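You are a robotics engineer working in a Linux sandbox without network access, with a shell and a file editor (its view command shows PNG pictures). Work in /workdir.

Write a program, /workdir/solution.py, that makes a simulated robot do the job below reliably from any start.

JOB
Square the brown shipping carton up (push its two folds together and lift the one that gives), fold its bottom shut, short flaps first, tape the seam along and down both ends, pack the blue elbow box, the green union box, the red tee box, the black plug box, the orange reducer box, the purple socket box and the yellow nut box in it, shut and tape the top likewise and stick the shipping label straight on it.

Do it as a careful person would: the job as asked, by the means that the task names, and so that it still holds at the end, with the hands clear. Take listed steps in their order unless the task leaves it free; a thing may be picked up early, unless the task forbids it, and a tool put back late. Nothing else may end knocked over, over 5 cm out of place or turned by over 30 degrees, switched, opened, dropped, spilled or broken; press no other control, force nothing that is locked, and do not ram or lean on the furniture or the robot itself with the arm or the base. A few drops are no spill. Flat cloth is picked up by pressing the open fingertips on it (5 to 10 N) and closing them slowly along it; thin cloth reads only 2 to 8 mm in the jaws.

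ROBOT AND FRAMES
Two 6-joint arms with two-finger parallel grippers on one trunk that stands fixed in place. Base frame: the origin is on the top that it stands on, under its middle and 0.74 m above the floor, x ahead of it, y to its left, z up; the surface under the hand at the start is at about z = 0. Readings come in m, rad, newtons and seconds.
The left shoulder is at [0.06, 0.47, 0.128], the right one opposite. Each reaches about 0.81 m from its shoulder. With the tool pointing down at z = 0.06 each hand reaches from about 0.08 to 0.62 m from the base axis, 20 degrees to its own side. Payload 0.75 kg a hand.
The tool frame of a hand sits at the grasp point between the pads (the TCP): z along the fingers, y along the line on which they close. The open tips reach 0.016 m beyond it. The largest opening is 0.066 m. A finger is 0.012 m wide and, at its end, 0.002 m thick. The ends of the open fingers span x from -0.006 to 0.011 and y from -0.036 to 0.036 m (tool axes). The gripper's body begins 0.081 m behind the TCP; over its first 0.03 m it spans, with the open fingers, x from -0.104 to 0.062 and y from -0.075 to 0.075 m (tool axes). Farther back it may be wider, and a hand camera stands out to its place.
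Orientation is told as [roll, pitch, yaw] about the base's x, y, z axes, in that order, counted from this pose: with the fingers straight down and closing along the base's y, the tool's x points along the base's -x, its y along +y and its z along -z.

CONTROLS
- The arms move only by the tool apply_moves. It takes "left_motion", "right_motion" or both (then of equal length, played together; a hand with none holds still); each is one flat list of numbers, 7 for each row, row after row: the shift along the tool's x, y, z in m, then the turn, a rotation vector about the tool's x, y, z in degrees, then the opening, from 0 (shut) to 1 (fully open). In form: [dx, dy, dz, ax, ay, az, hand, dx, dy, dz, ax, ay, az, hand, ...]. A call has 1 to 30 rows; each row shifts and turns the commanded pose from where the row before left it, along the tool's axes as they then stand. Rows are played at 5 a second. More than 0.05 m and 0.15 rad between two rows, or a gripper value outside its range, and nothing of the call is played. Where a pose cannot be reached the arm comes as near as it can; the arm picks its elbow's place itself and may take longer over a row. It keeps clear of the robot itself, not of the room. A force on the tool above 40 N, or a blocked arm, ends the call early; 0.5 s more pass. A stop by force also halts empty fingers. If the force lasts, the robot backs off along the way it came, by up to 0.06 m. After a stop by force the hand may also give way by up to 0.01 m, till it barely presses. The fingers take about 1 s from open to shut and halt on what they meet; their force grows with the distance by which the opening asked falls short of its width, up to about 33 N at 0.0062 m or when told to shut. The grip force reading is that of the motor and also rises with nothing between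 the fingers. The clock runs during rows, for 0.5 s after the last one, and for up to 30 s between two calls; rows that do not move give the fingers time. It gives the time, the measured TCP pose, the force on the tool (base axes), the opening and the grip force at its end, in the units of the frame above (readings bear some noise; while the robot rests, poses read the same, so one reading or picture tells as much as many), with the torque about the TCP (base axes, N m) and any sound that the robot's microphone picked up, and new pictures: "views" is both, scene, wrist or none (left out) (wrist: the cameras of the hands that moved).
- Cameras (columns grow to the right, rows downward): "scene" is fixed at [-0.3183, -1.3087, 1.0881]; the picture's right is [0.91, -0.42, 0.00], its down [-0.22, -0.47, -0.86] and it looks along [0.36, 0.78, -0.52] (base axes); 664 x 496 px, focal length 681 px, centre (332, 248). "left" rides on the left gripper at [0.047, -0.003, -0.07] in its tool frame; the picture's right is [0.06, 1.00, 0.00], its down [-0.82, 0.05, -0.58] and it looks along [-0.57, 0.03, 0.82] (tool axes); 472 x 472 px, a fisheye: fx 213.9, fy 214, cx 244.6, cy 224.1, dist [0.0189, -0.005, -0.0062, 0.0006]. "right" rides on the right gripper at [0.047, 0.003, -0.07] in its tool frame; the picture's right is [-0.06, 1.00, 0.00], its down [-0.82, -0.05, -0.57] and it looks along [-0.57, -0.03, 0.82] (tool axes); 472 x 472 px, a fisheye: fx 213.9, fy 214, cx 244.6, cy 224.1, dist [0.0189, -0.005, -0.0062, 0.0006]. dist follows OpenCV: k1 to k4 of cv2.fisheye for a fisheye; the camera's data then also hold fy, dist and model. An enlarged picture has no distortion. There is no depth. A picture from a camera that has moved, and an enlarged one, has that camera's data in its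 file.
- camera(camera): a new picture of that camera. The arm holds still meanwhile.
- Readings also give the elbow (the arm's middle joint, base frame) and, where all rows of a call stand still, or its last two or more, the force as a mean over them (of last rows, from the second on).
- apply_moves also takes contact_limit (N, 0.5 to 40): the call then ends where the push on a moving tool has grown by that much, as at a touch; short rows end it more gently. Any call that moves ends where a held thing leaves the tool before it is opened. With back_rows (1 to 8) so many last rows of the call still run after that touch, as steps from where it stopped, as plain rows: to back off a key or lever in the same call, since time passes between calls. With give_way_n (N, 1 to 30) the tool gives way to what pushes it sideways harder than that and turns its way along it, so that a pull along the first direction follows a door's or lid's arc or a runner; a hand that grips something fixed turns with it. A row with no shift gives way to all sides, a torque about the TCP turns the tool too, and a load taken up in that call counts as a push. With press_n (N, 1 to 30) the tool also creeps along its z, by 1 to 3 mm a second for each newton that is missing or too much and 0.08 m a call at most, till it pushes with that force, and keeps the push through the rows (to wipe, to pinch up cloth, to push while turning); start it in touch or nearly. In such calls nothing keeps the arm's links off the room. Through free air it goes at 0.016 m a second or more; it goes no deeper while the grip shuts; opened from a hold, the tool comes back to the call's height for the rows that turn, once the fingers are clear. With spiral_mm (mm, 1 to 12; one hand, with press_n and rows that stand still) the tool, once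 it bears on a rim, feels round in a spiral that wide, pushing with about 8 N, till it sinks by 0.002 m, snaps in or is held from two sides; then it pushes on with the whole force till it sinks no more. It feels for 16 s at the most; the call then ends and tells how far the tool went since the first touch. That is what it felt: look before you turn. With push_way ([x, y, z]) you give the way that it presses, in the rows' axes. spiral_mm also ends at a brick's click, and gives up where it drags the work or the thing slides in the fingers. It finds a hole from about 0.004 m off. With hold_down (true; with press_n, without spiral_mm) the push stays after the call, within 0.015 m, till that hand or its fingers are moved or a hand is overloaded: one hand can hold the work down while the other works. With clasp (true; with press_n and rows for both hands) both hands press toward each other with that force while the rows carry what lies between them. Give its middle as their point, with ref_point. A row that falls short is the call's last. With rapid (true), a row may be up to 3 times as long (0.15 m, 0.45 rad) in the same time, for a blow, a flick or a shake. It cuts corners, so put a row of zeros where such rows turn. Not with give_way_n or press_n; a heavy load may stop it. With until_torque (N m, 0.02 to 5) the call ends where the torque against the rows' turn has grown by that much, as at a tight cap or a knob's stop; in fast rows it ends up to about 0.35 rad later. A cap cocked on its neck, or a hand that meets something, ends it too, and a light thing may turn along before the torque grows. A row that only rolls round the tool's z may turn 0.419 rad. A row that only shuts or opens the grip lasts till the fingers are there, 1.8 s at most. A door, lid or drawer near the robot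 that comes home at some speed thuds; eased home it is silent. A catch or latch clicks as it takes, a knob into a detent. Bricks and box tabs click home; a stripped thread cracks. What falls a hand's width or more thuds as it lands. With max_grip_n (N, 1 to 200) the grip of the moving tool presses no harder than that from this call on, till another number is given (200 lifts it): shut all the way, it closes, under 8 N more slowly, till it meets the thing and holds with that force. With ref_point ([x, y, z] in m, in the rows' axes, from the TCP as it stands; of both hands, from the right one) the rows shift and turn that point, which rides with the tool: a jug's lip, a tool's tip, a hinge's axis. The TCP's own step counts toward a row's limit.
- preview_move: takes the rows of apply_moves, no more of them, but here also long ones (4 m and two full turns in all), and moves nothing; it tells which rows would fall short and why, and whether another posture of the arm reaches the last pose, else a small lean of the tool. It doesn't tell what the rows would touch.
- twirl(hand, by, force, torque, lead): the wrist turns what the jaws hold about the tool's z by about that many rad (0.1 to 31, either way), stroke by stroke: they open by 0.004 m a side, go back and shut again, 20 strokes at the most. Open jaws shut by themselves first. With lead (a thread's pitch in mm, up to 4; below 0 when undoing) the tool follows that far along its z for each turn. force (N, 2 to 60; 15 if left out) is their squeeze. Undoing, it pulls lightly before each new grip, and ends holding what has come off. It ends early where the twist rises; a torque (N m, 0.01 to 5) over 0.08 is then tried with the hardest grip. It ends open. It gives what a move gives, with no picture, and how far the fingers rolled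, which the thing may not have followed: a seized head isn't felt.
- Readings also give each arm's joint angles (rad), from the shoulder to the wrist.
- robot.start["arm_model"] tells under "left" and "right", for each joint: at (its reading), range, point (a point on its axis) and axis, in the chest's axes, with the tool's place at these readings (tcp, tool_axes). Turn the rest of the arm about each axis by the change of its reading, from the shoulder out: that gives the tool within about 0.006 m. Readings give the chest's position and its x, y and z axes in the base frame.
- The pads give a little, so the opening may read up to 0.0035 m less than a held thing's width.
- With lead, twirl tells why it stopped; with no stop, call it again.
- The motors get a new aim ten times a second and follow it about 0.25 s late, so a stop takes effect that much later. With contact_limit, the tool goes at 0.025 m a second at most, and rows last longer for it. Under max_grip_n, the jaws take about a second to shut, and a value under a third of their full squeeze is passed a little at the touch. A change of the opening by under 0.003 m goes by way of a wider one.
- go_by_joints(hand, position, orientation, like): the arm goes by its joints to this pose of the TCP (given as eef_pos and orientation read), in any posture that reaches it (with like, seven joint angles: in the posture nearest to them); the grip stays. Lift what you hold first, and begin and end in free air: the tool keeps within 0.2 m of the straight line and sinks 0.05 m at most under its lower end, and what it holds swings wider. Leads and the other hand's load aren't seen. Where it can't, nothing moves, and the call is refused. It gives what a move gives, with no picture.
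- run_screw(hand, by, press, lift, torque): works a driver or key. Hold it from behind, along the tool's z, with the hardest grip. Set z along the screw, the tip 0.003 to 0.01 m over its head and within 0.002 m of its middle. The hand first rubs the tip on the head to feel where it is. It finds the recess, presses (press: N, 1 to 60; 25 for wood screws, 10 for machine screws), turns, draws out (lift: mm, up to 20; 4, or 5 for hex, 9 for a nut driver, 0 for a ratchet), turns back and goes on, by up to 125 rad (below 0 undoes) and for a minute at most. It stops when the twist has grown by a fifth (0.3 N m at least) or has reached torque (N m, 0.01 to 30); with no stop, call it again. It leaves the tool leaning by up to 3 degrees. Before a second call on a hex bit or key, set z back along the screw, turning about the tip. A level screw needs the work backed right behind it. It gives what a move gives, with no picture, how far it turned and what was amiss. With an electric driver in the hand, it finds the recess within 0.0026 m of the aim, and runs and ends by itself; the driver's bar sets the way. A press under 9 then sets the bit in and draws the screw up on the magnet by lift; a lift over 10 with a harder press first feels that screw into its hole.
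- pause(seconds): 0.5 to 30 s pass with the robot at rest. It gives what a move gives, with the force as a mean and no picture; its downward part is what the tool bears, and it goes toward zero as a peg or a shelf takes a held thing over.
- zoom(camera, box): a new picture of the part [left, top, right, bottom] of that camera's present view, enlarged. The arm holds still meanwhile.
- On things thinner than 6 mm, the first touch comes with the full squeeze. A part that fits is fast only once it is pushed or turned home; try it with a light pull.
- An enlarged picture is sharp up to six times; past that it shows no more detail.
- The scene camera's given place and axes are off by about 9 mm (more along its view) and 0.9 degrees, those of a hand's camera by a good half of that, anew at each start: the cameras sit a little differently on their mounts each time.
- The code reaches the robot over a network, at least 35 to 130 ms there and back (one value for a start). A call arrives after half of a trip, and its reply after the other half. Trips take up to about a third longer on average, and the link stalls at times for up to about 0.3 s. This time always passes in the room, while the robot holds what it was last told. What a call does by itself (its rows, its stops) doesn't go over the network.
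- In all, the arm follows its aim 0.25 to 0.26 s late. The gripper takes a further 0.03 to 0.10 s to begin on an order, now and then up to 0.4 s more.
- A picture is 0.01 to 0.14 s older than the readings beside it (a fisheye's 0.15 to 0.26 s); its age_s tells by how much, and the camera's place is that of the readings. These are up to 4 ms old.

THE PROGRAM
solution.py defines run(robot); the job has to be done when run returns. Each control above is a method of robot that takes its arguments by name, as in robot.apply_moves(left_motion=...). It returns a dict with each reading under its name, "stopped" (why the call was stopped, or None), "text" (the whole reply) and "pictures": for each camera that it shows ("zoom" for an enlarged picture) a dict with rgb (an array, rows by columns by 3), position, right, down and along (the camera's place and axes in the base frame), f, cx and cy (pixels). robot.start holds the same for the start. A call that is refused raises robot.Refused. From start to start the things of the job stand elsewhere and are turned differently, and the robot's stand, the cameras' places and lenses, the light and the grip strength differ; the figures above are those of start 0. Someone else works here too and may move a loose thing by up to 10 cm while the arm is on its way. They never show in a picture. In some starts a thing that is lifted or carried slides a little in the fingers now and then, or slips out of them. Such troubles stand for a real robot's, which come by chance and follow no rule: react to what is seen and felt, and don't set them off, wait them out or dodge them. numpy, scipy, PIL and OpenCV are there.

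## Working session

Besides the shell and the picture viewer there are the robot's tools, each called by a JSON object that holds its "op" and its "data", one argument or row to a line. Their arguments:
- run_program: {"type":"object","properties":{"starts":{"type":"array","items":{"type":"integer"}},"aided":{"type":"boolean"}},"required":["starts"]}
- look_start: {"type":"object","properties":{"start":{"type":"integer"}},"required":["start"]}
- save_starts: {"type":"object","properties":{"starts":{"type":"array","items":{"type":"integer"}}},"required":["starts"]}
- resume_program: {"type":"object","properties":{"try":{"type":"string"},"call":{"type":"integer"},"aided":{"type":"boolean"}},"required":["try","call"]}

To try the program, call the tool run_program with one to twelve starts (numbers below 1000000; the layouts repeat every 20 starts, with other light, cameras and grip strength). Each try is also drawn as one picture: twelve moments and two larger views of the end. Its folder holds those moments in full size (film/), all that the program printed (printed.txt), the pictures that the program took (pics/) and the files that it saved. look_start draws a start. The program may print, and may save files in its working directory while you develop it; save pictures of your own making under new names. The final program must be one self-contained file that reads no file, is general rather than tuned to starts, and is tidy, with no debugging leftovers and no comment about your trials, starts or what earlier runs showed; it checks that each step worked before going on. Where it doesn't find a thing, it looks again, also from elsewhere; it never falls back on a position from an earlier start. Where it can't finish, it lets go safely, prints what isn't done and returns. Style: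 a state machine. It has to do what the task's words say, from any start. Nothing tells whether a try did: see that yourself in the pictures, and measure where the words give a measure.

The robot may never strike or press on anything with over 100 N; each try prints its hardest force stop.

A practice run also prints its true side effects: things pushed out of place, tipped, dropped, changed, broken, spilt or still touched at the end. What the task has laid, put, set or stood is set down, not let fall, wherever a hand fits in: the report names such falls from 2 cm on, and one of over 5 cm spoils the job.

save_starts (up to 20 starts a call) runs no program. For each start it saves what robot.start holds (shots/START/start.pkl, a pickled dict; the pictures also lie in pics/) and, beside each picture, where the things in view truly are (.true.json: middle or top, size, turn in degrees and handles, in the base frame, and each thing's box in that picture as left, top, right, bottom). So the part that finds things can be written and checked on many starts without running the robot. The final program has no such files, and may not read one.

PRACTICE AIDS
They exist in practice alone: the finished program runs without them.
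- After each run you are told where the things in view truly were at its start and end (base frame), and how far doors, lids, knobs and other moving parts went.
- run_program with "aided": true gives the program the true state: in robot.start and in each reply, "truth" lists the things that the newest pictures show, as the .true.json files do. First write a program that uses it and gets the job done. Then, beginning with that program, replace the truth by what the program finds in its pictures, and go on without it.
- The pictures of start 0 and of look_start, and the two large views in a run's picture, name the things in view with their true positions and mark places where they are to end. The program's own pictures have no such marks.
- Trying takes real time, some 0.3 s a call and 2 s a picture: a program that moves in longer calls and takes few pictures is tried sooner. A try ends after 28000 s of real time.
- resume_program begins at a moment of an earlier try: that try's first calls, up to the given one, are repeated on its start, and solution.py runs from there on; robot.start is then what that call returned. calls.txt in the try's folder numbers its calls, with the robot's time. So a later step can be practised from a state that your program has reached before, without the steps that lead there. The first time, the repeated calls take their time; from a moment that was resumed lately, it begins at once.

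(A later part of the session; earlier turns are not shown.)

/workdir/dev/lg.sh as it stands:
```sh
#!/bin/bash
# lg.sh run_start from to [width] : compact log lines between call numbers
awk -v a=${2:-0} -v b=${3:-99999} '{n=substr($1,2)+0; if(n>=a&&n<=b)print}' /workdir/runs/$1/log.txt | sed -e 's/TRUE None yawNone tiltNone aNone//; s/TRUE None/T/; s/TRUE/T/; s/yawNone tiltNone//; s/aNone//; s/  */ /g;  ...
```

{"op": "run_program", "data": {
  "starts": [1,4,7,9,15],
  "aided": true
}}

```text
start 1: the program ran to its end; ended at 756 s after 448 calls; force stops 1, the hardest at 40 N; side effects: none; picture: runs/060_start1/film.png
truly, at the start (base frame, m): brown shipping carton middle [0.18, 0.066, 0.002], turned -86.0 degrees; blue elbow box middle [0.288, 0.231, 0.018], turned 93.0 degrees; brown shipping carton inside top [0.135, 0.062, 0.079], turned -86.0 degrees; green union box middle [0.455, 0.255, 0.018], turned 0.0 degrees; red tee box middle [0.179, 0.283, 0.018], turned -67.0 degrees; black plug box middle [0.384, 0.334, 0.018], turned 122.0 degrees; orange reducer box middle [0.074, 0.299, 0.018], turned -124.0 degrees; purple socket box middle [0.064, 0.202, 0.018], turned 83.0 degrees; yellow nut box middle [0.294, 0.379, 0.018], turned 58.0 degrees; shipping label middle [0.297, -0.29, 0.075], turned -74.0 degrees; brown shipping carton back top flap middle [0.28, -0.077, 0.011], turned to 0.0 degrees (shut 90.0, open 0.0); brown shipping carton front top flap middle [0.268, 0.072, 0.002], turned to 0.0 degrees (shut 90.0, open 0.0); brown shipping carton left top flap middle [0.262, 0.107, 0.008], turned to 0.0 degrees (shut 90.0, open 0.0); brown shipping carton back wall middle [0.191, -0.084, 0.011], turned to 178.0 degrees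 (shut 90.0, open 0.0); brown shipping carton left wall middle [0.177, 0.101, 0.008], turned to 2.0 degrees (shut 90.0, open 0.0); carton leaflet middle [0.547, -0.044, 0.133], turned -93.0 degrees
truly, at the end (base frame, m): brown shipping carton middle [0.257, 0.229, 0.002], turned -80.0 degrees; blue elbow box middle [0.407, 0.458, 0.018], turned 120.0 degrees; brown shipping carton inside top [0.213, 0.221, 0.079], turned -80.0 degrees; green union box middle [0.455, 0.255, 0.018], turned 0.0 degrees; red tee box middle [0.318, 0.471, 0.018], turned 0.0 degrees; black plug box middle [0.408, 0.355, 0.018], turned 150.0 degrees; orange reducer box middle [0.074, 0.299, 0.018], turned -123.0 degrees; purple socket box middle [0.482, 0.415, 0.018], turned 90.0 degrees; yellow nut box middle [0.293, 0.394, 0.018], turned 58.0 degrees; shipping label middle [0.297, -0.29, 0.075], turned -74.0 degrees; brown shipping carton left wall middle [0.251, 0.263, 0.008], turned to 2.0 degrees (shut 90.0, open 0.0); brown shipping carton left bottom flap middle [0.167, 0.249, 0.008], turned to 0.1 degrees (shut 90.0, open 0.0); brown shipping carton left top flap middle [0.335, 0.278, 0.008], turned to 0.1 degrees (shut 90.0, open 0.0); brown shipping carton right wall middle [0.288, 0.046, 0.004], turned to 2.0 degrees (shut 90.0, open 0.0); brown shipping carton right top flap middle [0.371, 0.06, 0.004], turned to -0.0 degrees (shut 90.0, open 0.0); brown shipping carton front bottom flap middle [0.169, 0.214, 0.002], turned to 0.1 degrees (shut 90.0, open 0.0)
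truly, parts that move: brown shipping carton back top flap turns from 90 (shut) to 0 (open) degrees: 0 at the start, 0 to 0.1 on the way, 0.1 at the end; brown shipping carton front top flap turns from 90 (shut) to 0 (open) degrees: 0 at the start, 0 to 0.1 on the way, 0.1 at the end; brown shipping carton left top flap turns from 90 (shut) to 0 (open) degrees: 0 at the start, 0 to 0.1 on the way, 0.1 at the end; brown shipping carton back wall turns from 90 (shut) to 0 (open) degrees: 178 at the start, 163.3 to 178 on the way, 178 at the end; brown shipping carton left wall turns from 90 (shut) to 0 (open) degrees: 2 at the start, 2 to 16.7 on the way, 2 at the end; brown shipping carton right top flap turns from 90 (shut) to 0 (open) degrees: -0 at the start, -0.1 to -0 on the way, -0 at the end; brown shipping carton right wall turns from 90 (shut) to 0 (open) degrees: 2 at the start, 2 to 16.7 on the way, 2 at the end; brown shipping carton left bottom flap turns from 90 (shut) to 0 (open) degrees: 0 at the start, 0 to 0.1 on the way, 0.1 at the end

start 4: the program ran to its end; ended at 660 s after 420 calls; force stops 2, the hardest at 40 N; side effects: none; picture: runs/060_start4/film.png
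truly, at the start (base frame, m): brown shipping carton middle [0.308, 0.052, 0.002], turned -83.0 degrees; blue elbow box middle [0.357, 0.365, 0.018], turned 173.0 degrees; brown shipping carton inside top [0.263, 0.047, 0.079], turned -83.0 degrees; green union box middle [0.259, 0.45, 0.018], turned -59.0 degrees; red tee box middle [0.125, 0.249, 0.018], turned -162.0 degrees; black plug box middle [0.062, 0.328, 0.018], turned -2.0 degrees; orange reducer box middle [0.221, 0.338, 0.018], turned -26.0 degrees; purple socket box middle [0.484, 0.371, 0.018], turned -23.0 degrees; yellow nut box middle [0.349, 0.243, 0.018], turned 74.0 degrees; shipping label middle [0.102, -0.268, 0.075], turned -58.0 degrees; red tape gun middle [0.375, -0.471, 0.029], turned -7.0 degrees; label feeder middle [0.124, -0.254, 0.038], turned -58.0 degrees; brown shipping carton right wall middle [0.329, -0.132, 0.004], turned to 2.0 degrees (shut 90.0, open 0.0); brown shipping carton right top flap middle [0.413, -0.122, 0.004], turned to -0.0 degrees (shut 90.0, open 0.0); brown shipping carton right bottom flap middle [0.245, -0.141, 0.004], turned to -0.0 degrees (shut 90.0, open 0.0); brown shipping carton back wall middle [0.325, -0.097, 0.011], turned to 178.0 degrees (shut 90.0, open 0.0)
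truly, at the end (base frame, m): brown shipping carton inside top [0.263, 0.078, 0.079], turned -85.0 degrees; green union box middle [0.259, 0.45, 0.018], turned -59.0 degrees; red tee box middle [0.125, 0.249, 0.018], turned -162.0 degrees; black plug box middle [0.062, 0.328, 0.018], turned -2.0 degrees; orange reducer box middle [0.221, 0.338, 0.018], turned -26.0 degrees; purple socket box middle [0.484, 0.371, 0.018], turned -23.0 degrees; yellow nut box middle [0.349, 0.244, 0.018], turned 75.0 degrees; shipping label middle [0.102, -0.268, 0.075], turned -58.0 degrees; brown shipping carton left wall middle [0.304, 0.117, 0.008], turned to 2.0 degrees (shut 90.0, open 0.0); brown shipping carton left top flap middle [0.389, 0.124, 0.008], turned to 0.0 degrees (shut 90.0, open 0.0); brown shipping carton left bottom flap middle [0.219, 0.109, 0.008], turned to 0.0 degrees (shut 90.0, open 0.0); brown shipping carton right wall middle [0.323, -0.103, 0.004], turned to 2.0 degrees (shut 90.0, open 0.0); brown shipping carton right top flap middle [0.407, -0.095, 0.004], turned to 0.1 degrees (shut 90.0, open 0.0); brown shipping carton front top flap middle [0.395, 0.089, 0.002], turned to 0.0 degrees (shut 90.0, open 0.0); brown shipping carton right bottom flap middle [0.238, -0.11, 0.004], turned to 0.0 degrees (shut 90.0, open 0.0); brown shipping carton front bottom flap middle [0.218, 0.074, 0.002], turned to 0.1 degrees (shut 90.0, open 0.0)
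truly, parts that move: brown shipping carton right wall turns from 90 (shut) to 0 (open) degrees: 2 at the start, 2 to 11.4 on the way, 2 at the end; brown shipping carton right top flap turns from 90 (shut) to 0 (open) degrees: -0 at the start, -0.1 to 0.1 on the way, 0.1 at the end; brown shipping carton right bottom flap turns from 90 (shut) to 0 (open) degrees: -0 at the start, -0.1 to 0.1 on the way, 0 at the end; brown shipping carton back wall turns from 90 (shut) to 0 (open) degrees: 178 at the start, 168.6 to 178 on the way, 178 at the end; brown shipping carton left top flap turns from 90 (shut) to 0 (open) degrees: 0 at the start, 0 to 0 on the way, 0 at the end; brown shipping carton left wall turns from 90 (shut) to 0 (open) degrees: 2 at the start, 2 to 11.4 on the way, 2 at the end; brown shipping carton left bottom flap turns from 90 (shut) to 0 (open) degrees: 0 at the start, 0 to 0 on the way, 0 at the end; brown shipping carton front bottom flap turns from 90 (shut) to 0 (open) degrees: 0 at the start, 0 to 0.1 on the way, 0.1 at the end

start 7: the program ran to its end; ended at 724 s after 483 calls; force stops 1, the hardest at 50 N; side effects: none; picture: runs/060_start7/film.png
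truly, at the start (base frame, m): brown shipping carton middle [0.316, 0.112, 0.002], turned -82.0 degrees; blue elbow box middle [0.144, 0.215, 0.018], turned -134.0 degrees; brown shipping carton inside top [0.272, 0.105, 0.079], turned -82.0 degrees; green union box middle [0.438, 0.267, 0.018], turned -160.0 degrees; red tee box middle [0.499, 0.354, 0.018], turned 154.0 degrees; black plug box middle [0.404, 0.491, 0.018], turned 49.0 degrees; orange reducer box middle [0.1, 0.298, 0.018], turned -158.0 degrees; purple socket box middle [0.275, 0.377, 0.018], turned 20.0 degrees; yellow nut box middle [0.305, 0.284, 0.018], turned -18.0 degrees; shipping label middle [0.214, -0.229, 0.075], turned -85.0 degrees; red tape gun middle [0.377, -0.402, 0.029], turned 4.0 degrees; label feeder middle [0.24, -0.227, 0.038], turned -85.0 degrees; brown shipping carton left wall middle [0.312, 0.146, 0.008], turned to 2.0 degrees (shut 90.0, open 0.0); brown shipping carton left bottom flap middle [0.228, 0.135, 0.008], turned to 0.0 degrees (shut 90.0, open 0.0); brown shipping carton left top flap middle [0.396, 0.158, 0.008], turned to 0.0 degrees (shut 90.0, open 0.0); brown shipping carton front bottom flap middle [0.229, 0.099, 0.002], turned to 0.0 degrees (shut 90.0, open 0.0)
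truly, at the end (base frame, m): brown shipping carton middle [0.272, 0.161, 0.002], turned -71.0 degrees; blue elbow box middle [0.069, 0.206, 0.018], turned 180.0 degrees; brown shipping carton inside top [0.23, 0.146, 0.079], turned -71.0 degrees; green union box middle [0.458, 0.281, 0.018], turned 120.0 degrees; red tee box middle [0.499, 0.354, 0.018], turned 154.0 degrees; black plug box middle [0.404, 0.491, 0.018], turned 49.0 degrees; orange reducer box middle [0.1, 0.298, 0.018], turned -158.0 degrees; purple socket box middle [0.275, 0.377, 0.018], turned 20.0 degrees; yellow nut box middle [0.382, 0.34, 0.018], turned -61.0 degrees; shipping label middle [0.214, -0.229, 0.075], turned -85.0 degrees; brown shipping carton left wall middle [0.261, 0.194, 0.008], turned to 2.0 degrees (shut 90.0, open 0.0); brown shipping carton left top flap middle [0.341, 0.221, 0.008], turned to 0.1 degrees (shut 90.0, open 0.0); brown shipping carton left bottom flap middle [0.18, 0.167, 0.008], turned to 0.1 degrees (shut 90.0, open 0.0); brown shipping carton right wall middle [0.331, -0.015, 0.004], turned to 2.0 degrees (shut 90.0, open 0.0); brown shipping carton right bottom flap middle [0.251, -0.042, 0.004], turned to -0.1 degrees (shut 90.0, open 0.0); brown shipping carton right top flap middle [0.411, 0.013, 0.004], turned to -0.1 degrees (shut 90.0, open 0.0)
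truly, parts that move: brown shipping carton left wall turns from 90 (shut) to 0 (open) degrees: 2 at the start, 2 to 3 on the way, 2 at the end; brown shipping carton left bottom flap turns from 90 (shut) to 0 (open) degrees: 0 at the start, 0 to 0.1 on the way, 0.1 at the end; brown shipping carton left top flap turns from 90 (shut) to 0 (open) degrees: 0 at the start, 0 to 0.1 on the way, 0.1 at the end; brown shipping carton front bottom flap turns from 90 (shut) to 0 (open) degrees: 0 at the start, 0 to 0.1 on the way, 0.1 at the end; brown shipping carton front top flap turns from 90 (shut) to 0 (open) degrees: 0 at the start, 0 to 0.1 on the way, -0 at the end; brown shipping carton back wall turns from 90 (shut) to 0 (open) degrees: 178 at the start, 178 to 178 on the way, 178 at the end; brown shipping carton right wall turns from 90 (shut) to 0 (open) degrees: 2 at the start, 2 to 3 on the way, 2 at the end; brown shipping carton right bottom flap turns from 90 (shut) to 0 (open) degrees: -0 at the start, -0.1 to -0 on the way, -0.1 at the end

start 9: the program ran to its end; ended at 553 s after 332 calls; force stops 0; side effects: none; picture: runs/060_start9/film.png
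truly, at the start (base frame, m): brown shipping carton middle [0.369, 0.089, 0.002], turned -98.0 degrees; blue elbow box middle [0.298, 0.318, 0.018], turned 89.0 degrees; brown shipping carton inside top [0.324, 0.095, 0.079], turned -98.0 degrees; green union box middle [0.243, 0.453, 0.018], turned -90.0 degrees; red tee box middle [0.523, 0.339, 0.018], turned -179.0 degrees; black plug box middle [0.377, 0.307, 0.018], turned -127.0 degrees; orange reducer box middle [0.45, 0.423, 0.018], turned -51.0 degrees; purple socket box middle [0.125, 0.21, 0.018], turned 145.0 degrees; yellow nut box middle [0.174, 0.36, 0.018], turned -12.0 degrees; shipping label middle [0.255, -0.223, 0.075], turned -104.0 degrees; red tape gun middle [0.357, -0.44, 0.029], turned -7.0 degrees; label feeder middle [0.28, -0.229, 0.038], turned -104.0 degrees; brown shipping carton left bottom flap middle [0.289, 0.136, 0.008], turned to 0.0 degrees (shut 90.0, open 0.0); orange t-shirt middle [0.23, -0.793, 0.026]; brown shipping carton left wall middle [0.373, 0.124, 0.008], turned to 2.0 degrees (shut 90.0, open 0.0); brown shipping carton right top flap middle [0.426, -0.106, 0.004], turned to -0.0 degrees (shut 90.0, open 0.0)
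truly, at the end (base frame, m): brown shipping carton middle [0.311, 0.25, 0.002], turned -82.0 degrees; blue elbow box middle [0.357, 0.427, 0.018], turned 61.0 degrees; brown shipping carton inside top [0.267, 0.244, 0.079], turned -82.0 degrees; green union box middle [0.314, 0.487, 0.018], turned -60.0 degrees; red tee box middle [0.523, 0.339, 0.018], turned -179.0 degrees; black plug box middle [0.403, 0.503, 0.018], turned 60.0 degrees; orange reducer box middle [0.45, 0.423, 0.018], turned -51.0 degrees; purple socket box middle [0.125, 0.21, 0.018], turned 145.0 degrees; yellow nut box middle [0.173, 0.375, 0.018], turned 11.0 degrees; shipping label middle [0.255, -0.223, 0.075], turned -104.0 degrees; brown shipping carton left wall middle [0.306, 0.285, 0.008], turned to 2.0 degrees (shut 90.0, open 0.0); brown shipping carton left top flap middle [0.39, 0.298, 0.008], turned to 0.0 degrees (shut 90.0, open 0.0); brown shipping carton left bottom flap middle [0.222, 0.272, 0.008], turned to 0.1 degrees (shut 90.0, open 0.0); brown shipping carton right wall middle [0.339, 0.067, 0.004], turned to 2.0 degrees (shut 90.0, open 0.0); brown shipping carton front top flap middle [0.399, 0.263, 0.002], turned to 0.0 degrees (shut 90.0, open 0.0); brown shipping carton front bottom flap middle [0.224, 0.237, 0.002], turned to 0.0 degrees (shut 90.0, open 0.0)
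truly, parts that move: brown shipping carton left bottom flap turns from 90 (shut) to 0 (open) degrees: 0 at the start, 0 to 0.1 on the way, 0.1 at the end; brown shipping carton left wall turns from 90 (shut) to 0 (open) degrees: 2 at the start, 2 to 2.1 on the way, 2 at the end; brown shipping carton right top flap turns from 90 (shut) to 0 (open) degrees: -0 at the start, -0.1 to -0 on the way, -0 at the end; brown shipping carton left top flap turns from 90 (shut) to 0 (open) degrees: 0 at the start, 0 to 0 on the way, 0 at the end; brown shipping carton front bottom flap turns from 90 (shut) to 0 (open) degrees: 0 at the start, 0 to 0.1 on the way, 0 at the end; brown shipping carton front top flap turns from 90 (shut) to 0 (open) degrees: 0 at the start, 0 to 0.1 on the way, 0 at the end; brown shipping carton back bottom flap turns from 90 (shut) to 0 (open) degrees: 0 at the start, 0 to 0.3 on the way, 0.3 at the end; brown shipping carton back wall turns from 90 (shut) to 0 (open) degrees: 178 at the start, 178 to 178 on the way, 178 at the end

start 15: the program ran to its end; ended at 381 s after 234 calls; force stops 0; side effects: none; picture: runs/060_start15/film.png
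truly, at the start (base frame, m): brown shipping carton middle [0.235, 0.057, 0.002], turned -111.0 degrees; blue elbow box middle [0.543, 0.258, 0.018], turned -122.0 degrees; brown shipping carton inside top [0.193, 0.074, 0.079], turned -111.0 degrees; green union box middle [0.269, 0.245, 0.018], turned 32.0 degrees; red tee box middle [0.426, 0.273, 0.018], turned -101.0 degrees; black plug box middle [0.488, 0.409, 0.018], turned -88.0 degrees; orange reducer box middle [0.225, 0.352, 0.018], turned -69.0 degrees; purple socket box middle [0.231, 0.452, 0.018], turned -71.0 degrees; yellow nut box middle [0.399, 0.368, 0.018], turned 170.0 degrees; shipping label middle [0.323, -0.283, 0.075], turned -77.0 degrees; brown shipping carton front top flap middle [0.318, 0.025, 0.002], turned to 0.0 degrees (shut 90.0, open 0.0); brown shipping carton left top flap middle [0.327, 0.059, 0.008], turned to 0.0 degrees (shut 90.0, open 0.0); brown shipping carton left wall middle [0.248, 0.09, 0.008], turned to 2.0 degrees (shut 90.0, open 0.0); brown shipping carton back top flap middle [0.263, -0.115, 0.011], turned to 0.0 degrees (shut 90.0, open 0.0); brown shipping carton back wall middle [0.18, -0.082, 0.011], turned to 178.0 degrees (shut 90.0, open 0.0); brown shipping carton left bottom flap middle [0.169, 0.121, 0.008], turned to 0.0 degrees (shut 90.0, open 0.0)
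truly, at the end (base frame, m): brown shipping carton middle [0.272, 0.164, 0.002], turned -90.0 degrees; blue elbow box middle [0.543, 0.258, 0.018], turned -122.0 degrees; brown shipping carton inside top [0.228, 0.163, 0.079], turned -90.0 degrees; green union box middle [0.086, 0.204, 0.018], turned 150.0 degrees; red tee box middle [0.446, 0.277, 0.018], turned -60.0 degrees; black plug box middle [0.488, 0.409, 0.018], turned -88.0 degrees; orange reducer box middle [0.329, 0.458, 0.018], turned -30.0 degrees; purple socket box middle [0.23, 0.457, 0.018], turned -72.0 degrees; yellow nut box middle [0.399, 0.368, 0.018], turned 170.0 degrees; shipping label middle [0.323, -0.283, 0.075], turned -77.0 degrees; brown shipping carton right bottom flap middle [0.188, -0.022, 0.004], turned to 0.1 degrees (shut 90.0, open 0.0); brown shipping carton back bottom flap middle [0.184, 0.013, 0.011], turned to 0.3 degrees (shut 90.0, open 0.0); brown shipping carton right wall middle [0.273, -0.021, 0.004], turned to 2.0 degrees (shut 90.0, open 0.0); brown shipping carton back wall middle [0.273, 0.014, 0.011], turned to 178.0 degrees (shut 90.0, open 0.0); brown shipping carton left wall middle [0.272, 0.199, 0.008], turned to 2.0 degrees (shut 90.0, open 0.0); brown shipping carton left bottom flap middle [0.187, 0.198, 0.008], turned to 0.0 degrees (shut 90.0, open 0.0)
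truly, parts that move: brown shipping carton front top flap turns from 90 (shut) to 0 (open) degrees: 0 at the start, 0 to 0.1 on the way, 0 at the end; brown shipping carton left top flap turns from 90 (shut) to 0 (open) degrees: 0 at the start, 0 to 0 on the way, 0 at the end; brown shipping carton left wall turns from 90 (shut) to 0 (open) degrees: 2 at the start, 2 to 11.4 on the way, 2 at the end; brown shipping carton back top flap turns from 90 (shut) to 0 (open) degrees: 0 at the start, 0 to 0 on the way, 0 at the end; brown shipping carton back wall turns from 90 (shut) to 0 (open) degrees: 178 at the start, 168.6 to 178 on the way, 178 at the end; brown shipping carton left bottom flap turns from 90 (shut) to 0 (open) degrees: 0 at the start, 0 to 0 on the way, 0 at the end; brown shipping carton right wall turns from 90 (shut) to 0 (open) degrees: 2 at the start, 2 to 11.4 on the way, 2 at the end; brown shipping carton right top flap turns from 90 (shut) to 0 (open) degrees: -0 at the start, -0.1 to 0.1 on the way, 0.1 at the end
```

```bash
cd /workdir; for s in 1 4 7 9 15; do echo "## $s"; sort runs/060_start$s/exp.txt | sed "s/['(),]//g; s/ a2.0//g; s/-\/2.0/-/g" | cut -c1-110; done; for s in 1 4 7 9 15; do dev/lg.sh 060_start$s | grep "carton \[" | sed -n 2p | cut -c1-120;  dev/lg.sh 060_start$s | grep "===== make\|===== square\|END"; done
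```

```text
## 1
x 57 x 55 [h0 - f6 h2 - f7 h4 - f6 h6 - f6]
x 57 y 47 T the left arm has no way to do this
x 57 y 55 [h3 l1/5.4 f11 h5 l1/4.6 f12 h7 - f7 h9 - f5]
x 66 x 55 [h0 a2.3 l1/4.8 f10 h2 l1/4.9 f10 h4 - f2 h6 - f1]
x 66 y 47 [h3 l1/4.9 f8 h5 l1/5.9 f8 h7 l1/5.2 f11 h9 l1/5.5 f10]
x 66 y 55 [h3 l1/5.3 f8 h5 l1/4.7 f9 h7 l1/4.3 f9 h9 l1/5.2 f9]
y 47 x 55 [h0 l3/16.7 f8 h2 l3/8.9 f12 h4 l1/6.1 f5 h6 - f1]
y 47 y 47 [h3 l1/5.4 f8 h5 a2.6 l1/5.7 f8 h7 a2.4 l1/5.7 f10 h9 l1/6.3 f8]
y 47 y 55 T the right arm cannot follow the path
y 55 x 55 [h0 l2/8.3 f10 h2 l1/4.3 f8 h4 - f1 h6 - f0]
y 55 y 47 [h3 - f14 h5 - f14 h7 - f13 h9 l1/4.6 f9]
y 55 y 55 T a move was stopped: stopped in row 1 left hand: the force 
## 4
x 57 x 55 [h0 - f12 h2 - f12 h4 -/2.1 f12 h6 -/2.1 f11]
x 57 y 47 [h3 - f13 h5 - f14 h7 -/2.1 f13 h9 -/2.1 f13]
x 57 y 55 [h3 - f12 h5 - f11 h7 - f12 h9 -/2.1 f12]
x 66 x 55 T the left arm has no way to do this
x 66 y 47 T a move was stopped: stopped in row 4 right hand: the force
x 66 y 55 [h3 - f1 h5 - f7 h7 - f1 h9 - f0]
y 47 x 55 T a move was stopped: stopped in row 6 right hand: the force
y 47 y 47 [h3 - f2 h5 - f2 h7 - f2 h9 - f1]
y 47 y 55 [h3 - f1 h5 - f2 h7 - f1 h9 - f2]
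y 55 x 55 [h0 - f9 h2 - f8 h4 - f8 h6 - f2]
y 55 y 47 [h3 - f8 h5 - f10 h7 - f10 h9 l3/11.4 f10]
y 55 y 55 [h3 - f10 h5 - f11 h7 - f10 h9 - f11]
## 7
x 57 x 55 [h0 - f14 h2 - f14 h4 - f14 h6 - f13]
x 57 y 47 [h3 - f13 h5 - f13 h7 - f14 h9 - f13]
x 57 y 55 [h3 - f12 h5 - f12 h7 - f12 h9 - f13]
x 66 x 55 [h0 -/3.0 f13 h2 - f14 h4 - f14 h6 - f0]
x 66 y 47 [h3 - f14 h5 - f13 h7 - f14 h9 - f14]
x 66 y 55 T a move was stopped: stopped in row 1 left hand: the force 
y 47 x 55 [h0 - f2 h2 - f2 h4 - f2 h6 - f1]
y 47 y 47 [h3 - f13 h5 - f13 h7 - f13 h9 - f14]
y 47 y 55 [h3 - f14 h5 - f13 h7 - f14 h9 - f13]
y 55 x 55 [h0 - f13 h2 - f13 h4 - f12 h6 - f13]
y 55 y 47 [h3 - f13 h5 - f12 h7 - f12 h9 - f12]
y 55 y 55 [h3 - f14 h5 - f12 h7 - f14 h9 - f14]
## 9
x 57 x 55 [h0 - f17 h2 - f17 h4 - f17 h6 - f17]
x 57 y 47 [h3 - f18 h5 - f17 h7 - f18 h9 -/2.1 f20]
x 57 y 55 [h3 - f18 h5 - f18 h7 - f18 h9 - f18]
x 66 x 55 T the right arm has no way to do this
x 66 y 47 T the right arm has no way to do this
x 66 y 55 [h3 - f5 h5 - f5 h7 - f12 h9 - f5]
y 47 x 55 T the right arm has no way to do this
y 47 y 47 T the right arm has no way to do this
y 47 y 55 T the right arm has no way to do this
y 55 x 55 [h0 - f15 h2 - f16 h4 - f5 h6 - f6]
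y 55 y 47 [h3 - f17 h5 - f16 h7 - f18 h9 - f17]
y 55 y 55 [h3 - f20 h5 - f18 h7 - f20 h9 - f20]
## 15
x 57 x 55 [h0 -/2.1 f9 h2 -/2.1 f8 h4 -/2.1 f8 h6 -/2.1 f9]
x 57 y 47 T the right arm has no way to do this
x 57 y 55 T the right arm has no way to do this
x 66 x 55 [h0 l2/7.8 f7 h2 l2/8.5 f7 h4 l2/10.4 f6 h6 - f0]
x 66 y 47 T the right arm has no way to do this
x 66 y 55 T the right arm has no way to do this
y 47 x 55 [h0 - f2 h2 - f0 h4 - f0 h6 - f1]
y 47 y 47 T the right arm has no way to do this
y 47 y 55 T the right arm has no way to do this
y 55 x 55 [h0 l2/8.7 f8 h2 l2/9.7 f8 h4 l2/11.4 f7 h6 l1/6.1 f6]
y 55 y 47 T the right arm has no way to do this
y 55 y 55 T the right arm has no way to do this
#49 t123 carton [193 -5 6] [-86 90 0] sk2 up[0 0 0 0] | T yaw-86.0 tilt0 a2 
#46 t114 ===== make_room cpu 14 pics 19 real 212
#118 t218 ===== square cpu 29 pics 47 real 459
#448 t756 END cpu 42 pics 86 real 1793 {}
#51 t116 carton [316 -22 6] [-82 90 0] sk2 up[0 0 0 0] | T [316 -23 6] yaw-83.0 tilt0 a2 
#46 t109 ===== make_room cpu 13 pics 19 real 200
#46 t109 ===== square cpu 14 pics 19 real 201
#420 t660 END cpu 32 pics 76 real 1413 {}
#49 t107 carton [329 39 6] [-82 90 0] sk2 up[0 0 0 0] | T yaw-82.0 tilt0 a2 
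#46 t104 ===== make_room cpu 10 pics 19 real 195
#102 t173 ===== square cpu 19 pics 40 real 365
#483 t724 END cpu 36 pics 88 real 1743 {}
#65 t134 carton [367 15 6] [-98 90 0] sk2 up[0 0 0 0] | T yaw-98.0 tilt0 a2 
#48 t112 ===== make_room cpu 13 pics 19 real 203
#103 t187 ===== square cpu 23 pics 40 real 384
#332 t552 END cpu 37 pics 67 real 1247 {}
#52 t124 carton [204 -10 6] [-112 90 0] sk2 up[0 0 0 0] | T yaw-111.0 tilt0 a2 
#49 t115 ===== make_room cpu 11 pics 19 real 212
#104 t193 ===== square cpu 25 pics 40 real 405
#234 t381 END cpu 31 pics 58 real 832 {}
```

```bash
cd /workdir; ls; wc -l src/*.py
```

```text
__pycache__
build.sh
dev
pics
runs
shots
solution.py
src
start0
tmp
   100 src/a_geometry.py
   117 src/b_arm.py
   169 src/c_things.py
   160 src/d_belief.py
   385 src/e_view.py
   400 src/f_arms.py
   186 src/g_eyes.py
   173 src/h_handwork.py
    83 src/i_survey.py
   166 src/j_boxes.py
   231 src/k_squaring.py
    54 src/y_job.py
   168 src/z_dev.py
  2392 total
```

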